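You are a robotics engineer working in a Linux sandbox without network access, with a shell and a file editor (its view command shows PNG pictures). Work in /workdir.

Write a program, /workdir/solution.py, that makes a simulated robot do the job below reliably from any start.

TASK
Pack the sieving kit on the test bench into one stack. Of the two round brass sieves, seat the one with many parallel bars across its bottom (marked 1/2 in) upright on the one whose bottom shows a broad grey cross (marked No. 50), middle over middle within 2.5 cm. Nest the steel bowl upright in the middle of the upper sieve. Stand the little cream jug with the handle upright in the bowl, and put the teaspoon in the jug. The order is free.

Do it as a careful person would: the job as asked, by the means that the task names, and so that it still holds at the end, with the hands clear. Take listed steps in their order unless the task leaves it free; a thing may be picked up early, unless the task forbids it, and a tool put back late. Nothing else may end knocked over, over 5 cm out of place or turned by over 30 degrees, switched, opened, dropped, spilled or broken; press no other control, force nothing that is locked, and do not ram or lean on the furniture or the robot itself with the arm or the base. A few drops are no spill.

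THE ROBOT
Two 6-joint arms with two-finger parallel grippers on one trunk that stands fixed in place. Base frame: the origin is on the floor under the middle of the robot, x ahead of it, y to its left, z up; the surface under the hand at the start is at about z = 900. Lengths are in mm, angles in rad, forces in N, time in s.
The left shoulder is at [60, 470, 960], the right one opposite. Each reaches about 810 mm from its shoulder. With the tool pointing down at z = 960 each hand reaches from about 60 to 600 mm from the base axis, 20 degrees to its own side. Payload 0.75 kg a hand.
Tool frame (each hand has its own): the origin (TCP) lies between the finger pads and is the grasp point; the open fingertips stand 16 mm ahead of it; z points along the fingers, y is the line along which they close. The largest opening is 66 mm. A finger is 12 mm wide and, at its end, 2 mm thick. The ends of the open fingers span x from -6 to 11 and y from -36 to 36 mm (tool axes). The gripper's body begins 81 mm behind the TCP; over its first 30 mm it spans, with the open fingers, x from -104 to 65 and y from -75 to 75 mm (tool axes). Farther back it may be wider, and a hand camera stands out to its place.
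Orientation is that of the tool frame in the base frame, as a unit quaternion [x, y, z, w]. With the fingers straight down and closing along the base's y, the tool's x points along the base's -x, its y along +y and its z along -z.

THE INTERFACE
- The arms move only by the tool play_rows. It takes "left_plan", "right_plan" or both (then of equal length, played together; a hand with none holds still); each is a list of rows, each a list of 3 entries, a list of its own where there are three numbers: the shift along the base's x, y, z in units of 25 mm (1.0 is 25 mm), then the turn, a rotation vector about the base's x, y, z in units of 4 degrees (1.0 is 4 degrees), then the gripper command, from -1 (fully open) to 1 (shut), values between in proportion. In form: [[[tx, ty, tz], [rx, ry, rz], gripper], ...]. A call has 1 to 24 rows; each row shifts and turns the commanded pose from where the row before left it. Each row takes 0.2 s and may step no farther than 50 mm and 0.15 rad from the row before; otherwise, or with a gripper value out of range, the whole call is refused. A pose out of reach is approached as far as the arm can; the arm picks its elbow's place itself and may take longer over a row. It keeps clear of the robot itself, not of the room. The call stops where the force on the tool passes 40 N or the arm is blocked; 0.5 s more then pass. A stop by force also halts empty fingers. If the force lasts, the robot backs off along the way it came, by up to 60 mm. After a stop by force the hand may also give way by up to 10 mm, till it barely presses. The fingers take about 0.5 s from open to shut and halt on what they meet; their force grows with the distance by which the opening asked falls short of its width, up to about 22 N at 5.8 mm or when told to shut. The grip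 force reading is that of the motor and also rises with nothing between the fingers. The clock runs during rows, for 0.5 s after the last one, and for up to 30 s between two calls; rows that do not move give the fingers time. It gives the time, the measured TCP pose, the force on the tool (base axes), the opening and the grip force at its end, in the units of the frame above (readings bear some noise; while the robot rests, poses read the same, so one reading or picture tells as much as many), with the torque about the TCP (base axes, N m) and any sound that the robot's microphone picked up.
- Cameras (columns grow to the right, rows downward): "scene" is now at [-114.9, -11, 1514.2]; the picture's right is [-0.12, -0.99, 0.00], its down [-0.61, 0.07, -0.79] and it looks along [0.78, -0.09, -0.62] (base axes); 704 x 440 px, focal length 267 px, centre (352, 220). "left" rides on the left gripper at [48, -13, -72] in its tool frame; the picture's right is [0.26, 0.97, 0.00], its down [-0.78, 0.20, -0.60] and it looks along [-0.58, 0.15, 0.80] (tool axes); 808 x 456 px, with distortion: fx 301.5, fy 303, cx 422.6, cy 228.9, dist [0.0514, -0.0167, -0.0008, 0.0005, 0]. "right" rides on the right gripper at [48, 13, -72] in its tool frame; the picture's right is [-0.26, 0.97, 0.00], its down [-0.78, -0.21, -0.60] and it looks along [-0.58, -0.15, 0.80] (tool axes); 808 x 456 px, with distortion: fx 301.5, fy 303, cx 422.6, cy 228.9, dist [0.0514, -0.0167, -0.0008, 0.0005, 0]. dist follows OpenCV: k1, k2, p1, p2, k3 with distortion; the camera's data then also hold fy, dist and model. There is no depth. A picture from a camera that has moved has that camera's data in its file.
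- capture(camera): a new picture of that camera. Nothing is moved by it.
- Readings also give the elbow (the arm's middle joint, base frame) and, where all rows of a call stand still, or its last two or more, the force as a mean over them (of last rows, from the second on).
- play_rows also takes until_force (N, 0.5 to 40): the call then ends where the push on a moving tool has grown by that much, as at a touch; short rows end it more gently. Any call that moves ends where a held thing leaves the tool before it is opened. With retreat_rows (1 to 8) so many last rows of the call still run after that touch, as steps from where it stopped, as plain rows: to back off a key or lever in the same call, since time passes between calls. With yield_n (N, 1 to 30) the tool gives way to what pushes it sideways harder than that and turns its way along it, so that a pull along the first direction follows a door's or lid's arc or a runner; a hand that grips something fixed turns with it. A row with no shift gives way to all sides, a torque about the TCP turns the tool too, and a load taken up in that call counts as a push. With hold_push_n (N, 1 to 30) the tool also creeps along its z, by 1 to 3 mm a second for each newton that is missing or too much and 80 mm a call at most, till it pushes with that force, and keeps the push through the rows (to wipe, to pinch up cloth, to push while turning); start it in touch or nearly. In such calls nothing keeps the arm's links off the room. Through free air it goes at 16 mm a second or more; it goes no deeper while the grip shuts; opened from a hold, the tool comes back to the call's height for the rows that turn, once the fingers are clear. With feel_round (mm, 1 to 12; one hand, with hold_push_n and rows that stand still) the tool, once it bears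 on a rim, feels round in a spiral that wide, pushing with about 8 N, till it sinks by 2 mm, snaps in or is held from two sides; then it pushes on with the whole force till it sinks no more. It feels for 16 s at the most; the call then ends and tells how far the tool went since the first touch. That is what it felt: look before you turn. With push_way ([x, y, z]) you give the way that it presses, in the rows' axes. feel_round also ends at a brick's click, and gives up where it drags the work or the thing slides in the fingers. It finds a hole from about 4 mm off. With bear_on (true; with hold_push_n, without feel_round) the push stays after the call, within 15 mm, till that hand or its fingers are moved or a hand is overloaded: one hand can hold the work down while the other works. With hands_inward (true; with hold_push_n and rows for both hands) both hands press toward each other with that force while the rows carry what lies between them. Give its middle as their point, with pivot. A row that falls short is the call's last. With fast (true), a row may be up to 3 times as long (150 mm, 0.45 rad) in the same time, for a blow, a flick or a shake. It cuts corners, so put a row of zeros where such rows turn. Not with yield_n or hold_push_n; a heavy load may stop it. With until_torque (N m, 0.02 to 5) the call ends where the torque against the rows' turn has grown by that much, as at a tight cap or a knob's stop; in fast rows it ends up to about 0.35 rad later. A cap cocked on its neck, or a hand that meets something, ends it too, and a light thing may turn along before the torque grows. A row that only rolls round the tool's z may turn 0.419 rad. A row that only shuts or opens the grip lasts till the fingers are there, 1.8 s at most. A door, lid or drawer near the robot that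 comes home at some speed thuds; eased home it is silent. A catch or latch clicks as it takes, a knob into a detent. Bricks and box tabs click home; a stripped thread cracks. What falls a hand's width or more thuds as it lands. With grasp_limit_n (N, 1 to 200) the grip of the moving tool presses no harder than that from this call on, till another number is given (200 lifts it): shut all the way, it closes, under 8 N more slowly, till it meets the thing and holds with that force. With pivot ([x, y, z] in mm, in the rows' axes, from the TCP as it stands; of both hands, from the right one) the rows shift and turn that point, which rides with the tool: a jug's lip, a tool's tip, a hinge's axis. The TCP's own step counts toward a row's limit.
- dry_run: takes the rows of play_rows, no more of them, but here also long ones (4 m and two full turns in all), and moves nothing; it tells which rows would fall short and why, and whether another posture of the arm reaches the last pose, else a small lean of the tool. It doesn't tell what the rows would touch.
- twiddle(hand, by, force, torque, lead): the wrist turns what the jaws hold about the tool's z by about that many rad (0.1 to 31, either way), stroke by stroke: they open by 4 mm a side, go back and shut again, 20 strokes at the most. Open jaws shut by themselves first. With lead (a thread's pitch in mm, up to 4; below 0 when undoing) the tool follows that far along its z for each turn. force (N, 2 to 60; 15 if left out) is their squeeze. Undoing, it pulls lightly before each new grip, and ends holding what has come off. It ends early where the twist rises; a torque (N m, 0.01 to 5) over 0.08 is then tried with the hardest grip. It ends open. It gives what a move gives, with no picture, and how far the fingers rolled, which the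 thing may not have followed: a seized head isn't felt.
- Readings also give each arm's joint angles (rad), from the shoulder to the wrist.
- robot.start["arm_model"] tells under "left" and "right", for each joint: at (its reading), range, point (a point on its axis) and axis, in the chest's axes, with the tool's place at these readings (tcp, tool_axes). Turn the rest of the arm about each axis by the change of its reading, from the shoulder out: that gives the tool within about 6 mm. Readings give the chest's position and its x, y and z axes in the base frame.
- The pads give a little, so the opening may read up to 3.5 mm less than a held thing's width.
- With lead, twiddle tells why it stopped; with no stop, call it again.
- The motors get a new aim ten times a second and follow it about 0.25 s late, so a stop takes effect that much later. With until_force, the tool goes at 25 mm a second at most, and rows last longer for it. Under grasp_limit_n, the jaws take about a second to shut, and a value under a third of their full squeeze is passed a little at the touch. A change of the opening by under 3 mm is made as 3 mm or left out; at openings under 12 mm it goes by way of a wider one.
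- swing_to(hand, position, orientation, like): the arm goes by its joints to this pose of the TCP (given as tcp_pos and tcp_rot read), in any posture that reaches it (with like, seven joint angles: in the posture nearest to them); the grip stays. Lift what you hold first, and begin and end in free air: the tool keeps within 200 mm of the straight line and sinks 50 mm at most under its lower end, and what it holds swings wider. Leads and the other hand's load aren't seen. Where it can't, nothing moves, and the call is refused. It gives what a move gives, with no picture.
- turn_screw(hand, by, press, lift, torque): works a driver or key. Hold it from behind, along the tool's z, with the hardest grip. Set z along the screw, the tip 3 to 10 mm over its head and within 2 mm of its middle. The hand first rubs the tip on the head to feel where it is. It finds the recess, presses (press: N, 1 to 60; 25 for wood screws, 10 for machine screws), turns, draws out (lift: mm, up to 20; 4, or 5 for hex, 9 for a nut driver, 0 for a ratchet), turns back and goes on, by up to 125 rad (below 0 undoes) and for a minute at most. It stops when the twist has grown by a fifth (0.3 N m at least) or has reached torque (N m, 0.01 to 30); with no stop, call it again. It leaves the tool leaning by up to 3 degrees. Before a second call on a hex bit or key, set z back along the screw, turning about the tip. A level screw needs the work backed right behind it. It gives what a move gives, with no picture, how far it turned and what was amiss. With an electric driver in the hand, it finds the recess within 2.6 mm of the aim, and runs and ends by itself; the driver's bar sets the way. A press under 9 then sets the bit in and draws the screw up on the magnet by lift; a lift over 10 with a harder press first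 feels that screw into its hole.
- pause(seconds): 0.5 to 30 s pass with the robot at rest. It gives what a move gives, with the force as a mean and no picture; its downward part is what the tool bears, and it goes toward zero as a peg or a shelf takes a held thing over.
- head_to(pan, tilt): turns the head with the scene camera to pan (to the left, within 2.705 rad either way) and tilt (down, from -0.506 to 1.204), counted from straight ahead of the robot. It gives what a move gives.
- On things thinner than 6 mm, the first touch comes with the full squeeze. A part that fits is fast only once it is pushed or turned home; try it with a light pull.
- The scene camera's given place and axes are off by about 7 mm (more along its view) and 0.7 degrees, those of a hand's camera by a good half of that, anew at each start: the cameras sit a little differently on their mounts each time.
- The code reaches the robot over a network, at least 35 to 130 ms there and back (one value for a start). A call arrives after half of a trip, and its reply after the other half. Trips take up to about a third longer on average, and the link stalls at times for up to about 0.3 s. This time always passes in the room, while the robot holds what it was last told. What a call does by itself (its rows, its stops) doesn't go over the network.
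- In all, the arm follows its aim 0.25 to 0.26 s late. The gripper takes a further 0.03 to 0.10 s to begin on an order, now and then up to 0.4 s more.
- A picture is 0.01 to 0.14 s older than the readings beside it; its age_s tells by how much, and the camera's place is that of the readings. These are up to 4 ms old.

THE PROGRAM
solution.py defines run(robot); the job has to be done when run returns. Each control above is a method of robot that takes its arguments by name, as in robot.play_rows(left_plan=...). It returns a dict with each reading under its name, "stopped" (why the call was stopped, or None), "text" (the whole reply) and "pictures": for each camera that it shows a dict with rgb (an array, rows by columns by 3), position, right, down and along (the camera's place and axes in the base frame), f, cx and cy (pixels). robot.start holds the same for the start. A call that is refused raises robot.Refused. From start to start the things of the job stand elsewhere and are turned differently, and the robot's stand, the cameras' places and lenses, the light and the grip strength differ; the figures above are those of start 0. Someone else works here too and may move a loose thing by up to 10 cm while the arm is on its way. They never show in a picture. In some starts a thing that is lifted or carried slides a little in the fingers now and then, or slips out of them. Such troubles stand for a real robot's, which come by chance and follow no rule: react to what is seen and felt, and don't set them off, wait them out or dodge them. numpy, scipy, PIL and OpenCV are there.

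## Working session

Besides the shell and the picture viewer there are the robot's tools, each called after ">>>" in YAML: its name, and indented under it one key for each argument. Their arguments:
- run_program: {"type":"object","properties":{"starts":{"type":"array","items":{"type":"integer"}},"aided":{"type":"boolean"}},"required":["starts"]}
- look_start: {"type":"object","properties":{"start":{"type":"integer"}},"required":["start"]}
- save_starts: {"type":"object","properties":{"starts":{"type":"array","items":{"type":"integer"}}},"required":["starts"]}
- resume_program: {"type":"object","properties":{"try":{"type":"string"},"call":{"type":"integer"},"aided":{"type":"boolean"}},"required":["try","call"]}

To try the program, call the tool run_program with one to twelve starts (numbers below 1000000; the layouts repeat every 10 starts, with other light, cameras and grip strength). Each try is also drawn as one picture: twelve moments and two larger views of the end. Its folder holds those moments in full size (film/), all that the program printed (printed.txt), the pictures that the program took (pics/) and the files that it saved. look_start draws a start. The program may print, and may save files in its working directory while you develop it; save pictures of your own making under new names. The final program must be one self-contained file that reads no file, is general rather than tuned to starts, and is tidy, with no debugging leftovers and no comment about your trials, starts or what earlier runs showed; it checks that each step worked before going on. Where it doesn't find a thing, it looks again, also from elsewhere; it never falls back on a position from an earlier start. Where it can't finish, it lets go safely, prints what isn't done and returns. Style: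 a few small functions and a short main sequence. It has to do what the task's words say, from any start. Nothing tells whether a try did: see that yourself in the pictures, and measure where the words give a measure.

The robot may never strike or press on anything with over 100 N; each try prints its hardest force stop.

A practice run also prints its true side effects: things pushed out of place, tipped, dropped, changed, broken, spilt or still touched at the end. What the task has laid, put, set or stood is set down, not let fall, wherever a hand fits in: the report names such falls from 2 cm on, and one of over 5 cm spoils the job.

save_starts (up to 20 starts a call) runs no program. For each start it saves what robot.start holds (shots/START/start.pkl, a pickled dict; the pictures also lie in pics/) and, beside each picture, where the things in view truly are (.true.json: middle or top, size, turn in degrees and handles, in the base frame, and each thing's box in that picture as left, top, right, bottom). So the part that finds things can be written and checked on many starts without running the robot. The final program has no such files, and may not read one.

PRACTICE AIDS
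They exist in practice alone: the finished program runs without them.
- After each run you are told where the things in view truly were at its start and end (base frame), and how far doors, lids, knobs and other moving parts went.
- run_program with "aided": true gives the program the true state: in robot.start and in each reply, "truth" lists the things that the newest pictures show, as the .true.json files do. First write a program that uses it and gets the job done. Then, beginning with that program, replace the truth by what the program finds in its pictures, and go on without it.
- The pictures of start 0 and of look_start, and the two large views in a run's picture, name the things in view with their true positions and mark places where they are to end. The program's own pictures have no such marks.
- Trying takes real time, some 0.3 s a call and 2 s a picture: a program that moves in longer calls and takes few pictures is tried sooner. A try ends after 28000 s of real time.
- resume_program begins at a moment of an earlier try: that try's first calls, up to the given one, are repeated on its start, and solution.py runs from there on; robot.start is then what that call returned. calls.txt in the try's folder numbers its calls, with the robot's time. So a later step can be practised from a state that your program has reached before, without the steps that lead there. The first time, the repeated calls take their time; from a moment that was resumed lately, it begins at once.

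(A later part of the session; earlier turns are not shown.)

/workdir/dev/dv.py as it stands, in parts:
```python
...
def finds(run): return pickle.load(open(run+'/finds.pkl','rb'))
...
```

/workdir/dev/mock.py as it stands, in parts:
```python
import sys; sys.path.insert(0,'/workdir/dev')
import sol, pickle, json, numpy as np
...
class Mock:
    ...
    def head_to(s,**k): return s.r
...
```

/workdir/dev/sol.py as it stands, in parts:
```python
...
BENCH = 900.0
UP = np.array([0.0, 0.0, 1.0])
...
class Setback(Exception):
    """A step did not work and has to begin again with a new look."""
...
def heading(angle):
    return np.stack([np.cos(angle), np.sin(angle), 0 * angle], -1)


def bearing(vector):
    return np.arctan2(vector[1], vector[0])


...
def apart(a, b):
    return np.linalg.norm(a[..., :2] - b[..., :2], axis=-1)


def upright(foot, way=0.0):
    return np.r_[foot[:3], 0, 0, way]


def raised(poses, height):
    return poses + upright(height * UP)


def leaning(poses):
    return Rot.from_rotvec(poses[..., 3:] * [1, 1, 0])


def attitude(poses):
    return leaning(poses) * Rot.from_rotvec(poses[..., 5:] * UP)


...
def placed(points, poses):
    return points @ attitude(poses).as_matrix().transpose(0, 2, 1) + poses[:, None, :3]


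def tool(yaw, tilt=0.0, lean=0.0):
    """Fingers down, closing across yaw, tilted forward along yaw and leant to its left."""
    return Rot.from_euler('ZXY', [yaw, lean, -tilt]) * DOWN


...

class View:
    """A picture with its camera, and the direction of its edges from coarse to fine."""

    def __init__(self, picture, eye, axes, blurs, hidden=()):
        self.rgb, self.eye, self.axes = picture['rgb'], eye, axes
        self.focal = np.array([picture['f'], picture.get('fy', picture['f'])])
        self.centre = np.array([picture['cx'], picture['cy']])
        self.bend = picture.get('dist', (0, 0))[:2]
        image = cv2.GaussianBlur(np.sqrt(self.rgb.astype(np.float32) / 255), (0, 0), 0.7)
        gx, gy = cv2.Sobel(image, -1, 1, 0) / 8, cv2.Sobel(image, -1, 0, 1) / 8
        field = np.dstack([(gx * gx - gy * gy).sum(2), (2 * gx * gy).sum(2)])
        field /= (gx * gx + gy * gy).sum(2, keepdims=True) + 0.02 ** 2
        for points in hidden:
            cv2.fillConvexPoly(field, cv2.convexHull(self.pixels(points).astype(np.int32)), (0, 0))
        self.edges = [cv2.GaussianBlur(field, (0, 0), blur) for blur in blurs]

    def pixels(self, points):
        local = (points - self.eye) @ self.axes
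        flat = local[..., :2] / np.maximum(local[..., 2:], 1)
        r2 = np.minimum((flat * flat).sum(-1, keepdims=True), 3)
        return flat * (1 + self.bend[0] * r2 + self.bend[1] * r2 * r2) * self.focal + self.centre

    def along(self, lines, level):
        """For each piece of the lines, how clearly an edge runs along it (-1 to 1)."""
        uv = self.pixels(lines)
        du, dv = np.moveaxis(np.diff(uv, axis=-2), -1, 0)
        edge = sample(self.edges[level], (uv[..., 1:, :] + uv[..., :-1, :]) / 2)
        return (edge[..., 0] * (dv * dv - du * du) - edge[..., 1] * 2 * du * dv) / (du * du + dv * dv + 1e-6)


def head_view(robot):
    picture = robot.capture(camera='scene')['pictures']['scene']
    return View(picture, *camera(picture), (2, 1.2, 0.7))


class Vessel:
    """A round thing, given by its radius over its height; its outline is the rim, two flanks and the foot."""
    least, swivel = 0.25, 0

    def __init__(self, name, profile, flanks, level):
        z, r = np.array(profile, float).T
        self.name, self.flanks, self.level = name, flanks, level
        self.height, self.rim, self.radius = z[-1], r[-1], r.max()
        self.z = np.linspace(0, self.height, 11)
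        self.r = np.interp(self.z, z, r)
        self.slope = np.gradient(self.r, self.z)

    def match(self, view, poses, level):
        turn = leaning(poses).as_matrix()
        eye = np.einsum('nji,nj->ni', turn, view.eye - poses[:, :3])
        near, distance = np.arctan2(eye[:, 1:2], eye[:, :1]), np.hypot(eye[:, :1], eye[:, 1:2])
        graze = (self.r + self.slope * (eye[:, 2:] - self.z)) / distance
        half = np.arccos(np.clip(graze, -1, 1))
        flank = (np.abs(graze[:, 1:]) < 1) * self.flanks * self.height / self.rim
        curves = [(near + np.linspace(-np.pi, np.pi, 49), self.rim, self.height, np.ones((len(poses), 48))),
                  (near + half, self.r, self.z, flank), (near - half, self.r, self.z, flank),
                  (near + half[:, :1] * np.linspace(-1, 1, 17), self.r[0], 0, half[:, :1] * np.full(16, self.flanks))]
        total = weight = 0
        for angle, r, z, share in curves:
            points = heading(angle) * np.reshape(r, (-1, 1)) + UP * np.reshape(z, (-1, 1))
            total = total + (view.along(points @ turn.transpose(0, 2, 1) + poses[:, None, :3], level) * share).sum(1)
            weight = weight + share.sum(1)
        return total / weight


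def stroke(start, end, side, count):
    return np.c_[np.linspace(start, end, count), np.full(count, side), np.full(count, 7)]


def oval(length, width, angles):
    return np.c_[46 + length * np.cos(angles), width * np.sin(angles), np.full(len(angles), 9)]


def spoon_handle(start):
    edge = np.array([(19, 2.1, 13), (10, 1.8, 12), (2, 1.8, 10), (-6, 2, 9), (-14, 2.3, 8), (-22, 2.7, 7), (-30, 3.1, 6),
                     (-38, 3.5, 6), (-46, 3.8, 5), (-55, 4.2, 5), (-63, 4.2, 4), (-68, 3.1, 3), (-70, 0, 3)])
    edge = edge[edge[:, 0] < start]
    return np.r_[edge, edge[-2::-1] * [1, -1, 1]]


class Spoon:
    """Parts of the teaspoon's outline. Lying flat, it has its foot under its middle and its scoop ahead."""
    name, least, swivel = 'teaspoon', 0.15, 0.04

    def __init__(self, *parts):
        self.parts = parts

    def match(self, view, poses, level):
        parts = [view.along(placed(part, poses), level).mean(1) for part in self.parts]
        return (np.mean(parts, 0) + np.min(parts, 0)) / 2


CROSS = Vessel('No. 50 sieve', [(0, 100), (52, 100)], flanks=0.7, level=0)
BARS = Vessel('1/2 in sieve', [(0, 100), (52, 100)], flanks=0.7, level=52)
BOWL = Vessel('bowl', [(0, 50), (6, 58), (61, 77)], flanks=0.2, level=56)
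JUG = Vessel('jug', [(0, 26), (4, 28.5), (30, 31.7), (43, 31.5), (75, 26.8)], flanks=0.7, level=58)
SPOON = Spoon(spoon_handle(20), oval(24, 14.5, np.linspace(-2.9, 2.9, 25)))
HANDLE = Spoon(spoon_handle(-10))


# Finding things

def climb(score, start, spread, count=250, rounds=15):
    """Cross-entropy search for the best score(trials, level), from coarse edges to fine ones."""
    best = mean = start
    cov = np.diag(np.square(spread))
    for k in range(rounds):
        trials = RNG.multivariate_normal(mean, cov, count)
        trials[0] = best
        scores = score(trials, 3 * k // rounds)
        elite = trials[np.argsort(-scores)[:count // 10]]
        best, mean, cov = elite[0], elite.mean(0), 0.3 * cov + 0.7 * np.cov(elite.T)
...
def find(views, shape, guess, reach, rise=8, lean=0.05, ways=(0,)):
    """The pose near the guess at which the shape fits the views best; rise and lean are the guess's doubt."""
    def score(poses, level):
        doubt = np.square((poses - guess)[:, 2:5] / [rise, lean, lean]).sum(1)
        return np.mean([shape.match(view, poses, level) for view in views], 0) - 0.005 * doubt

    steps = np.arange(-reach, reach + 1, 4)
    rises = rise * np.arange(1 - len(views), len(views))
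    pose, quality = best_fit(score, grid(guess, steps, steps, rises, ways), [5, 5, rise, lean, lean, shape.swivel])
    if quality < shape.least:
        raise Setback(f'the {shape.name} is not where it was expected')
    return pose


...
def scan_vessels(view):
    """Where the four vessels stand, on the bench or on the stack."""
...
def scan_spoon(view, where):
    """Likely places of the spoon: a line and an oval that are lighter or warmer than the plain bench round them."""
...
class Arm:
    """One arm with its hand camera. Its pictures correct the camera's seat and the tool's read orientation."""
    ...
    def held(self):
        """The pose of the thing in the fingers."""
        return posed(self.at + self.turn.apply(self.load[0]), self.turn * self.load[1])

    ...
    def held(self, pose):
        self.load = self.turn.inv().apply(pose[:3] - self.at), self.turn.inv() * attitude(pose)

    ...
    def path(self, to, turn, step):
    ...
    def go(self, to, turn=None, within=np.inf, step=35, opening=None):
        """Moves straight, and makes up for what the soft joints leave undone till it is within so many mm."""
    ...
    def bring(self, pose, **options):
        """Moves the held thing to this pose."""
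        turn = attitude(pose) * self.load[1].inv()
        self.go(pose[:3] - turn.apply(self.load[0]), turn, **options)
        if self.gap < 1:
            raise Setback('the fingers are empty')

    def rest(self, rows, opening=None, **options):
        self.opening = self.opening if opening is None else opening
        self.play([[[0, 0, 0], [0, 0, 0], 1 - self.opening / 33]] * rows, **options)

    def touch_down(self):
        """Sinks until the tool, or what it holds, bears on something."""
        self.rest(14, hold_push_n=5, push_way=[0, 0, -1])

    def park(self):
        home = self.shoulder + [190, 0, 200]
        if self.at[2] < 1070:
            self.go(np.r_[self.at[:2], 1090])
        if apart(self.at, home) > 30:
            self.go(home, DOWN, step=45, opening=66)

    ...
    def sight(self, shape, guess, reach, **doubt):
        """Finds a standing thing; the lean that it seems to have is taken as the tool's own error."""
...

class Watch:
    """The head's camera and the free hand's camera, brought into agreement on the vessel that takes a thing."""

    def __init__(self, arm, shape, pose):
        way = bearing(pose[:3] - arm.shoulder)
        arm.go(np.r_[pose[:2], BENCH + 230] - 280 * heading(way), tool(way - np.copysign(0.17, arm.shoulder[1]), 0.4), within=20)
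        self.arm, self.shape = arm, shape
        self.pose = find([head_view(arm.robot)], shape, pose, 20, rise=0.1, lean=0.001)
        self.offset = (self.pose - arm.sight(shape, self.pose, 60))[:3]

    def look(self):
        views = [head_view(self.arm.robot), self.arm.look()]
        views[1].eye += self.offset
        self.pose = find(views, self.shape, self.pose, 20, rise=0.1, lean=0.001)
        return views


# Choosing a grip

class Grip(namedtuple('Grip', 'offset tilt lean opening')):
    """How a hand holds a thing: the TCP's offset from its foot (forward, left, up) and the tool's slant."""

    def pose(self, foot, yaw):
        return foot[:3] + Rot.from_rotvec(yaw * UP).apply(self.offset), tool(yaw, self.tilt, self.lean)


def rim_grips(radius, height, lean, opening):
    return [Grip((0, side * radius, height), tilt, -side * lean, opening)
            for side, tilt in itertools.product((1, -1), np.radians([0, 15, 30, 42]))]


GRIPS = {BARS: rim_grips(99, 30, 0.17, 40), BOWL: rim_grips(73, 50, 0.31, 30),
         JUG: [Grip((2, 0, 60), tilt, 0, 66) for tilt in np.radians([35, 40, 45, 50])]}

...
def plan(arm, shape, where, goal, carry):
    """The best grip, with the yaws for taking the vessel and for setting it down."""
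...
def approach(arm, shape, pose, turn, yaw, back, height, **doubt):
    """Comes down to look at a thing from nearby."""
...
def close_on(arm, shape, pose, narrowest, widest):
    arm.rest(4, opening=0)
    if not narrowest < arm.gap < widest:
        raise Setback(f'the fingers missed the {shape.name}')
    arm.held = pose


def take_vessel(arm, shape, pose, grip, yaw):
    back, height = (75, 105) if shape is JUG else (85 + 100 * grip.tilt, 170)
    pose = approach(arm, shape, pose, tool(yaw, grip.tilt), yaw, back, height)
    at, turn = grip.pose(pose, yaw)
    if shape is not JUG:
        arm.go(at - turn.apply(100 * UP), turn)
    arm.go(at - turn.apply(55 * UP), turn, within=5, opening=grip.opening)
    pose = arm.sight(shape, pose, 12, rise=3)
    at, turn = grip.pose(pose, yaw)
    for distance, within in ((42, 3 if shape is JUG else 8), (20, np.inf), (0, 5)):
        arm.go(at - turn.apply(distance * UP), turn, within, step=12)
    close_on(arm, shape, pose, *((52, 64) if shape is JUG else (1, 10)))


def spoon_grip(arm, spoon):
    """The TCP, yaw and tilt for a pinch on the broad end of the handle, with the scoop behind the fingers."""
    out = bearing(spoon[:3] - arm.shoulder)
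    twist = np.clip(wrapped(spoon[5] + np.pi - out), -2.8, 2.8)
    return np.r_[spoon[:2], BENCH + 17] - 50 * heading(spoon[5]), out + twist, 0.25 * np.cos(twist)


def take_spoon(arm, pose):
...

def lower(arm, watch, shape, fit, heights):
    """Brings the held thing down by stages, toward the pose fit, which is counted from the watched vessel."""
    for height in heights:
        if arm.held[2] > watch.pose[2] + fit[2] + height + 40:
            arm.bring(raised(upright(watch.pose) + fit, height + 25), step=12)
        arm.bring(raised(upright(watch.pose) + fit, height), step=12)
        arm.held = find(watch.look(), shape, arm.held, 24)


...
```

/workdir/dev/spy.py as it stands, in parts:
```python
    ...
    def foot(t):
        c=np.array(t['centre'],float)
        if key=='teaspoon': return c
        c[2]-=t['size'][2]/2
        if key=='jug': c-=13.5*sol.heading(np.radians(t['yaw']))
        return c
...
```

View /tmp/a.png

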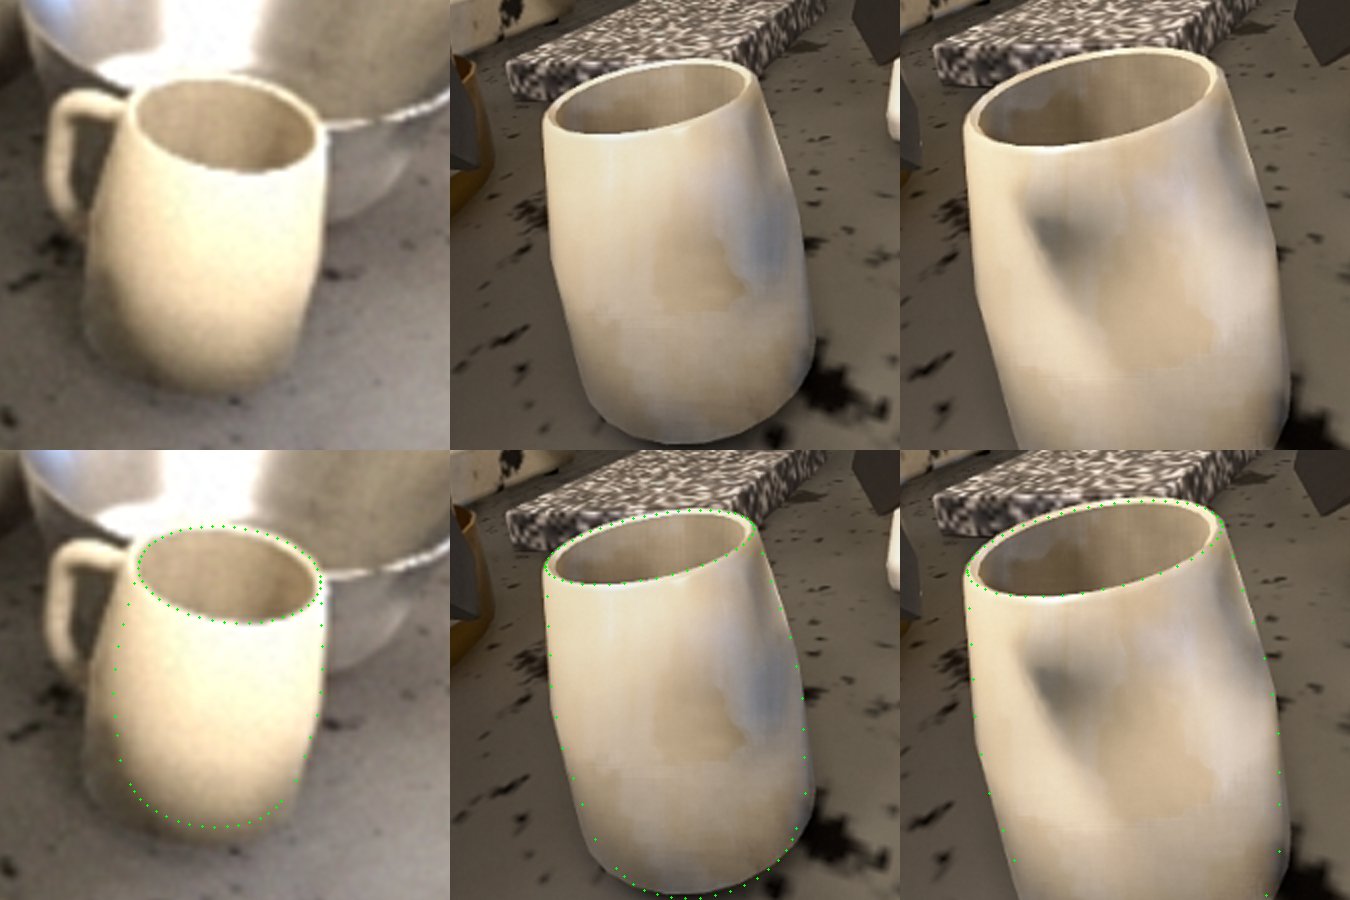

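```bash
cd /workdir; python3 - <<'EOF'
s=open('dev/sol.py').read()
def rep(a,b,n=1):
    global s
    assert s.count(a)>=1,a
    s=s.replace(a,b)
def between(a,b,new):
    global s
    i=s.index(a); j=s.index(b) if b else len(s); s=s[:i]+new+s[j:]
between('class View:','    def pixels','''class View:
    """A picture with its camera, and the direction of its edges from coarse to fine."""

    def __init__(self, picture, eye, axes, blurs, hidden=()):
        self.rgb, self.eye, self.axes, self.blurs, self.hidden = picture['rgb'], eye, axes, blurs, hidden
        self.focal = np.array([picture['f'], picture.get('fy', picture['f'])])
        self.centre = np.array([picture['cx'], picture['cy']])
        self.bend = picture.get('dist', (0, 0))[:2]
        self.tone = cv2.GaussianBlur(np.sqrt(self.rgb.astype(np.float32) / 255), (0, 0), 0.7)
        self.trace(self.tone)

    def trace(self, image):
        gx, gy = cv2.Sobel(image, -1, 1, 0) / 8, cv2.Sobel(image, -1, 0, 1) / 8
        field = np.dstack([(gx * gx - gy * gy).sum(2), (2 * gx * gy).sum(2)])
        field /= (gx * gx + gy * gy).sum(2, keepdims=True) + 0.02 ** 2
        for points in self.hidden:
            cv2.fillConvexPoly(field, cv2.convexHull(self.pixels(points).astype(np.int32)), (0, 0))
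        self.edges = [cv2.GaussianBlur(field, (0, 0), blur) for blur in self.blurs]

''')
between('class Vessel:','def stroke','''class Vessel:
    """A round thing, given by its radius over its height; its outline is the rim, two flanks and the foot.

    Flanks and foot count by the given weight. The level is the foot's height in the finished stack.
    """
    least, swivel = 0.2, 0

    def __init__(self, name, profile, flanks, level, wall=0):
        z, r = np.array(profile, float).T
        self.name, self.flanks, self.level, self.wall = name, flanks, level, wall
        self.height, self.rim, self.radius = z[-1], r[-1], r.max()
        self.z = np.linspace(0, self.height, 11)
        self.r = np.interp(self.z, z, r)
        self.slope = np.gradient(self.r, self.z)

    def match(self, view, poses, level):
        turn = leaning(poses).as_matrix()
        eye = np.einsum('nji,nj->ni', turn, view.eye - poses[:, :3])
        near, distance = np.arctan2(eye[:, 1:2], eye[:, :1]), np.hypot(eye[:, :1], eye[:, 1:2])
        graze = (self.r + self.slope * (eye[:, 2:] - self.z)) / distance
        half = np.arccos(np.clip(graze, -1, 1))
        flank = (np.abs(graze[:, 1:]) < 1) * self.flanks * self.height / self.rim
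        curves = [(near + np.linspace(-np.pi, np.pi, 49), self.rim - self.wall, self.height, np.ones((1, 48))),
                  (near + half, self.r, self.z, flank), (near - half, self.r, self.z, flank),
                  (near + half[:, :1] * np.linspace(-1, 1, 17), self.r[0], 0, half[:, :1] * np.full(16, self.flanks))]
        if self.wall:
            curves.append((near + np.pi * np.linspace(0.5, 1.5, 25), self.rim, self.height, np.ones((1, 24))))
        total = weight = 0
        for angle, r, z, share in curves:
            points = heading(angle) * np.reshape(r, (-1, 1)) + UP * np.reshape(z, (-1, 1))
            total = total + (view.along(points @ turn.transpose(0, 2, 1) + poses[:, None, :3], level) * share).sum(1)
            weight = weight + share.sum(1)
        return total / weight


''')
between('def spoon_handle','# Finding things','''class Spoon:
    """The teaspoon, or the part of it behind a given point. Lying flat, its foot is under its middle."""
    name, least, swivel = 'teaspoon', 0.2, 0.04
    edge = np.array([(19, 2.1, 13), (10, 1.8, 12), (2, 1.8, 10), (-6, 2, 9), (-14, 2.3, 8), (-22, 2.7, 7), (-30, 3.1, 6),
                     (-38, 3.5, 6), (-46, 3.8, 5), (-55, 4.2, 5), (-63, 4.2, 4), (-68, 3.1, 3), (-70, 0, 3)])
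    middle, size = np.array([46, 0, 5.5]), np.array([24, 14.5, 5.5])  # of the scoop

    def __init__(self, behind):
        edge = self.edge[self.edge[:, 0] < behind]
        self.handle, self.whole = np.r_[edge, edge[-2::-1] * [1, -1, 1]], behind > self.middle[0]

    def scoop(self, eye):
        ray = (eye - self.middle) / self.size
        across = np.cross(ray, [1, 0, 0])
        axes = [axis / np.linalg.norm(axis) for axis in (np.cross(across, ray), across, ray)]
        return self.middle + self.size * (heading(np.linspace(-2.9, 2.9, 25)) @ axes)

    def match(self, view, poses, level):
        parts = [self.handle, self.scoop(attitude(poses[0]).inv().apply(view.eye - poses[0, :3]))][:1 + self.whole]
        scores = [view.along(placed(part, poses), level).mean(1) for part in parts]
        return (np.mean(scores, 0) + np.min(scores, 0)) / 2


CROSS = Vessel('No. 50 sieve', [(0, 100), (52, 100)], flanks=1.5, level=0)
BARS = Vessel('1/2 in sieve', [(0, 100), (52, 100)], flanks=0.7, level=52)
BOWL = Vessel('bowl', [(0, 50), (6, 58), (61, 77)], flanks=0.2, level=56)
JUG = Vessel('jug', [(0, 26), (4, 28.5), (30, 31.7), (43, 31.5), (75, 27)], flanks=1, level=58, wall=2.5)
SPOON, HANDLE = Spoon(behind=70), Spoon(behind=-10)


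''')
rep('''        doubt = np.square((poses - guess)[:, 2:5] / [rise, lean, lean]).sum(1)
''','''        doubt = np.square((poses - guess)[:, :5] / [reach / 2.5, reach / 2.5, rise, lean, lean]).sum(1)
''')
rep("    rises = rise * np.arange(1 - len(views), len(views))\n","    rises = (-rise, 0, rise) if rise > 5 else (0,)\n")
between('class Watch:','# Choosing a grip','''class Watch:
    """The head's camera and the free hand's camera, brought into agreement on the vessel that takes a thing."""

    def __init__(self, arm, shape, pose):
        self.arm, self.shape, self.pose = arm, shape, pose
        self.empty = self.aim()

    def aim(self):
        way = bearing(self.pose[:3] - self.arm.shoulder)
        squint = np.copysign(0.17, self.arm.shoulder[1])
        self.arm.go(np.r_[self.pose[:2], BENCH + 230] - 280 * heading(way), tool(way - squint, 0.4), within=20)
        view = head_view(self.arm.robot)
        self.pose = find([view], self.shape, self.pose, 110, rise=0.1, lean=0.001)
        self.offset = (self.pose - self.arm.sight(self.shape, self.pose, 60))[:3]
        return view

    def look(self, changes_only=False):
        """Both views, once it is sure that the vessel still stands where it stood."""
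        views = [head_view(self.arm.robot), self.arm.look()]
        views[1].eye += self.offset
        before, self.pose = self.pose, find(views, self.shape, self.pose, 110, rise=0.1, lean=0.001)
        if apart(before, self.pose) > 15:
            raise Setback(f'the {self.shape.name} has been moved')
        if changes_only:
            views[0].trace(views[0].tone - self.empty.tone)
        return views

    def place(self, fit, height=0):
        """The pose that fit stands for, which is counted from the vessel's foot."""
        return raised(upright(self.pose) + fit, height)


''')
rep("BOWL: rim_grips(73, 50, 0.31, 30)","BOWL: rim_grips(74, 53, 0.31, 36)")
between('def take_vessel','def spoon_grip','''def take_vessel(arm, shape, pose, grip, yaw):
    back, height = (75, 105) if shape is JUG else (85 + 100 * grip.tilt, 170)
    pose = approach(arm, shape, pose, tool(yaw, grip.tilt), yaw, back, height)
    at, turn = grip.pose(pose, yaw)
    arm.go(at - turn.apply((55 if shape is JUG else 100) * UP), turn, within=10, opening=grip.opening)
    if shape is JUG:
        pose = arm.sight(shape, pose, 20, rise=3)
        at, turn = grip.pose(pose, yaw)
    for distance, within in ((45, 3 if shape is JUG else 6), (22, np.inf), (0, 6)):
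        arm.go(at - turn.apply(distance * UP), turn, within, step=12)
    close_on(arm, shape, pose, *((52, 64) if shape is JUG else (1, 10)))


''')
between('def lower(',None,'''def lift(arm, height):
    arm.bring(np.r_[arm.held[:2], height, arm.held[3:]], within=15, step=15)


def let_go(arm, opening, way=UP):
    arm.rest(3, opening=opening)
    arm.load, start, turn = None, arm.at, arm.turn
    for distance in (30, 75):
        arm.go(start + distance * way, turn, step=15)


def deliver(arm, watch, carry, lower):
    """Lifts the held thing and lowers it into place, anew after a setback; failing that, puts it back."""
    origin = arm.held
    for attempt in range(4):
        try:
            lift(arm, carry)
            if attempt:
                watch.aim()
            return lower()
        except Setback as setback:
            if arm.gap < 1:
                raise
            print(f'Lifting again: {setback}')
    lift(arm, carry)
    for height in (carry - origin[2], 40, 15):
        arm.bring(raised(origin, height), step=20)
    arm.touch_down()
    raise Setback(f'the {watch.shape.name} would not take the thing')


def lower_spoon(arm, watch, fit):
    for height in (115, 92):
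        arm.bring(watch.place(fit, height), within=8, step=20)
        arm.held = find(watch.look(changes_only=True), SPOON, arm.held, 24)
    arm.bring(watch.place(fit, 85), within=4)
    for height in (60, 30, 0):
        arm.bring(watch.place(fit, height), step=12)
    if np.linalg.norm((find(watch.look(changes_only=True), HANDLE, arm.held, 16) - watch.place(fit))[:3]) > 20:
        raise Setback('the teaspoon has not gone into the jug')


def lower_vessel(arm, watch, shape, fit):
    top = arm.held[2] - watch.place(fit)[2]
    for heights in ((top,), (top / 2 + 15, 30)):
        for height in heights:
            arm.bring(watch.place(fit, height), step=15)
        arm.held = find(watch.look(), shape, arm.held, 24)
    arm.bring(watch.place(fit, 15), step=12)
    arm.touch_down()
    arm.held = find(watch.look(), shape, arm.held, 24)
    if np.linalg.norm((arm.held - watch.place(fit))[:3]) > 10:
        raise Setback(f'the {shape.name} does not sit in the middle')


def put_spoon(arm, watcher, where, spoon):
    watch = Watch(watcher, JUG, where[JUG])
    take_spoon(arm, spoon)
    yaw = bearing(watch.pose[:3] - arm.shoulder) + 0.4
    fit = np.r_[15 * heading(yaw) + 78 * UP, 1.36 * heading(yaw - np.pi / 2)[:2], yaw + np.pi]
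    deliver(arm, watch, BENCH + 130, lambda: lower_spoon(arm, watch, fit))
    let_go(arm, 30, -arm.turn.apply(UP))
    watch.look()


def stack(arm, watcher, where, shape, base):
    watch = Watch(watcher, base, where[base])
    carry = BENCH + {BARS: 90, BOWL: 160, JUG: 150}[shape]
    seat = upright((shape.level - base.level) * UP)
    grip, take, put = plan(arm, shape, where, watch.place(seat), carry)
    take_vessel(arm, shape, where[shape], grip, take)
    way = arm.held[5] + put - take
    fit = seat + upright((-6 if shape is JUG else 0) * heading(way), way)
    deliver(arm, watch, carry, lambda: lower_vessel(arm, watch, shape, fit))
    let_go(arm, {BARS: 30, BOWL: 22, JUG: 66}[shape])


def survey(robot, arms, attempt):
    for arm in arms:
        arm.park()
    robot.head_to(pan=[-0.1, -0.3, 0.1][attempt % 3], tilt=0.8)
    view = head_view(robot)
    return view, scan_vessels(view)


def nearest_first(arms, pose):
    return sorted(arms, key=lambda arm: apart(arm.shoulder, pose))


def run(robot):
    readings = dict(robot.start)
    arms = [Arm(robot, name, readings) for name in ('left', 'right')]
    view, where = survey(robot, arms, 0)
    spoon = scan_spoon(view, where)[0]
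    put_spoon(*nearest_first(arms, spoon), where, spoon)
    for shape, base in ((BARS, CROSS), (BOWL, BARS), (JUG, BOWL)):
        view, where = survey(robot, arms, 0)
        stack(*nearest_first(arms, where[shape]), where, shape, base)
    survey(robot, arms, 0)
''')
open('dev/sol.py','w').write(s)
EOF
python3 dev/mock.py 0 4 7; cat > dev/refit.py <<'EOF'
"""re-run the logged finds of some runs with the present sol.py"""
import sys,numpy as np
sys.path.insert(0,'/workdir/dev'); import dv,sol
sh={s.name:s for s in(sol.CROSS,sol.BARS,sol.BOWL,sol.JUG,sol.SPOON)}
key=sys.argv[1]
for d in sys.argv[2:]:
    for f in dv.finds(d):
        if f['kind']!='find' or key not in f['shape']: continue
        V=[dv.view(d,v) for v in f['views']]; s=sh[f['shape']]; s.least=-1
        if s is sol.SPOON and f['k'].get('rise')==0.5: s=sol.HANDLE
        p=sol.find(V,s,f['guess'],**f['k']); t=f['truth'][0]
        print(d[5:8],[v.cam[0]+str(v.n) for v in V],'err',(p[:3]-t).round(),np.degrees(p[3:5]).round(),'q',[round(float(s.match(v,p[None],2)[0]),2) for v in V],'was',(f['pose'][:3]-t).round(),np.degrees(f['pose'][3:5]).round(),round(f['q'],2))
EOF
python3 dev/refit.py jug runs/015_start0; python3 dev/refit.py No. runs/015_start0;  python3 dev/refit.py tea runs/013_start0 runs/014_start0
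```

```text
0  1/2 in sieve (0, -99, 30) [   0.  -80. -100.] |Lifting again: the 1/2 in sieve does not sit in the middle
Lifting again: the 1/2 in sieve does not sit in the middle
Lifting again: the 1/2 in sieve does not sit in the middle
Lifting again: the 1/2 in sieve does not sit in the middle
SETBACK the No. 50 sieve would not take the thing66 
     []
4  1/2 in sieve (0, -99, 30) [   0.  -70. -110.] |Lifting again: the 1/2 in sieve does not sit in the middle
Lifting again: the 1/2 in sieve does not sit in the middle
Lifting again: the 1/2 in sieve does not sit in the middle
Lifting again: the 1/2 in sieve does not sit in the middle
SETBACK the No. 50 sieve would not take the thing65 
     [('r', 13, (519, -138, 1017), 593, 94)]
7  1/2 in sieve (0, -99, 30) [   0.  -80. -100.] |Lifting again: the 1/2 in sieve does not sit in the middle
Lifting again: the 1/2 in sieve does not sit in the middle
Lifting again: the 1/2 in sieve does not sit in the middle
Lifting again: the 1/2 in sieve does not sit in the middle
SETBACK the No. 50 sieve would not take the thing66 
     [('r', 4, (469, -115, 1065), 596, 102)]
015 ['s6'] err [9. 3. 1.] [ 0. -0.] q [0.83] was [11.  2.  0.] [ 0. -0.] 0.82
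015 ['l7'] err [ 18. -30.  -9.] [-3. -1.] q [0.71] was [ 20. -34. -11.] [-2. -0.] 0.71
015 ['s25', 'l26'] err [10.  2.  1.] [ 0. -0.] q [0.82, 0.69] was [11.  2.  0.] [ 0. -0.] 0.75
015 ['s29', 'l30'] err [11.  2.  0.] [ 0. -0.] q [0.81, 0.69] was [11.  2.  0.] [ 0. -0.] 0.75
015 ['s32', 'l33'] err [11.  2.  0.] [ 0. -0.] q [0.81, 0.69] was [11.  2.  0.] [ 0. -0.] 0.76
015 ['s37', 'l38'] err [11.  2.  0.] [ 0. -0.] q [0.84, 0.73] was [11.  1.  1.] [ 0. -0.] 0.79
015 ['s43', 'l44'] err [11.  1.  1.] [ 0. -0.] q [0.82, 0.72] was [11.  1.  1.] [ 0. -0.] 0.78
015 ['r130'] err [-1. -5.  1.] [-0.  0.] q [0.71] was [-2. -5.  1.] [-0.  2.] 0.68
015 ['r133'] err [ 0. -5.  3.] [ 0. -1.] q [0.69] was [ 0. -4.  3.] [-0.  0.] 0.65
015 ['s141', 'l142'] err [12. 10.  2.] [1. 1.] q [0.39, 0.41] was [13. 10.  2.] [2. 0.] 0.37
015 ['s145', 'l146'] err [13.  9. -0.] [ 2. -1.] q [0.2, 0.44] was [13.  9. -0.] [ 3. -1.] 0.31
015 ['s148', 'l149'] err [ 10.  10. -13.] [ 1. -5.] q [0.3, 0.17] was [  8.  10. -14.] [ 0. -4.] 0.22
015 ['s51'] err [ 6.  7. -0.] [ 0. -0.] q [0.74] was [6. 7. 0.] [-0. -0.] 0.73
015 ['r52'] err [ 0. -2. -3.] [0. 0.] q [0.77] was [ 0. -1. -3.] [0. 0.] 0.78
015 ['s67', 'r68'] err [6. 7. 0.] [-0.  0.] q [0.58, 0.6] was [6. 7. 0.] [-0.  0.] 0.53
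015 ['s70', 'r71'] err [ 6.  7. -0.] [-0.  0.] q [0.55, 0.55] was [ 6.  8. -0.] [-0.  0.] 0.47
015 ['s73', 'r74'] err [6. 7. 0.] [-0.  0.] q [0.53, 0.51] was [ 6.  7. -0.] [-0. -0.] 0.44
015 ['s76', 'r77'] err [6. 7. 0.] [-0. -0.] q [0.53, 0.5] was [ 6.  7. -0.] [-0. -0.] 0.43
013 ['r10'] err [-1. -1. -6.] [0. 0.] q [0.47] was [ -1.  -1. -11.] [-0.  0.] 0.43
013 ['r12'] err [  3.   4. -33.] [-0.  0.] q [0.53] was [  3.   5. -37.] [-0.  0.] 0.48
014 ['r11'] err [  2.  -2. -13.] [-0.  0.] q [0.49] was [-1. -1. -8.] [0. 0.] 0.38
014 ['r16'] err [-1. -2. -7.] [0. 0.] q [0.67] was [-1. -2. -7.] [-0.  0.] 0.67
```

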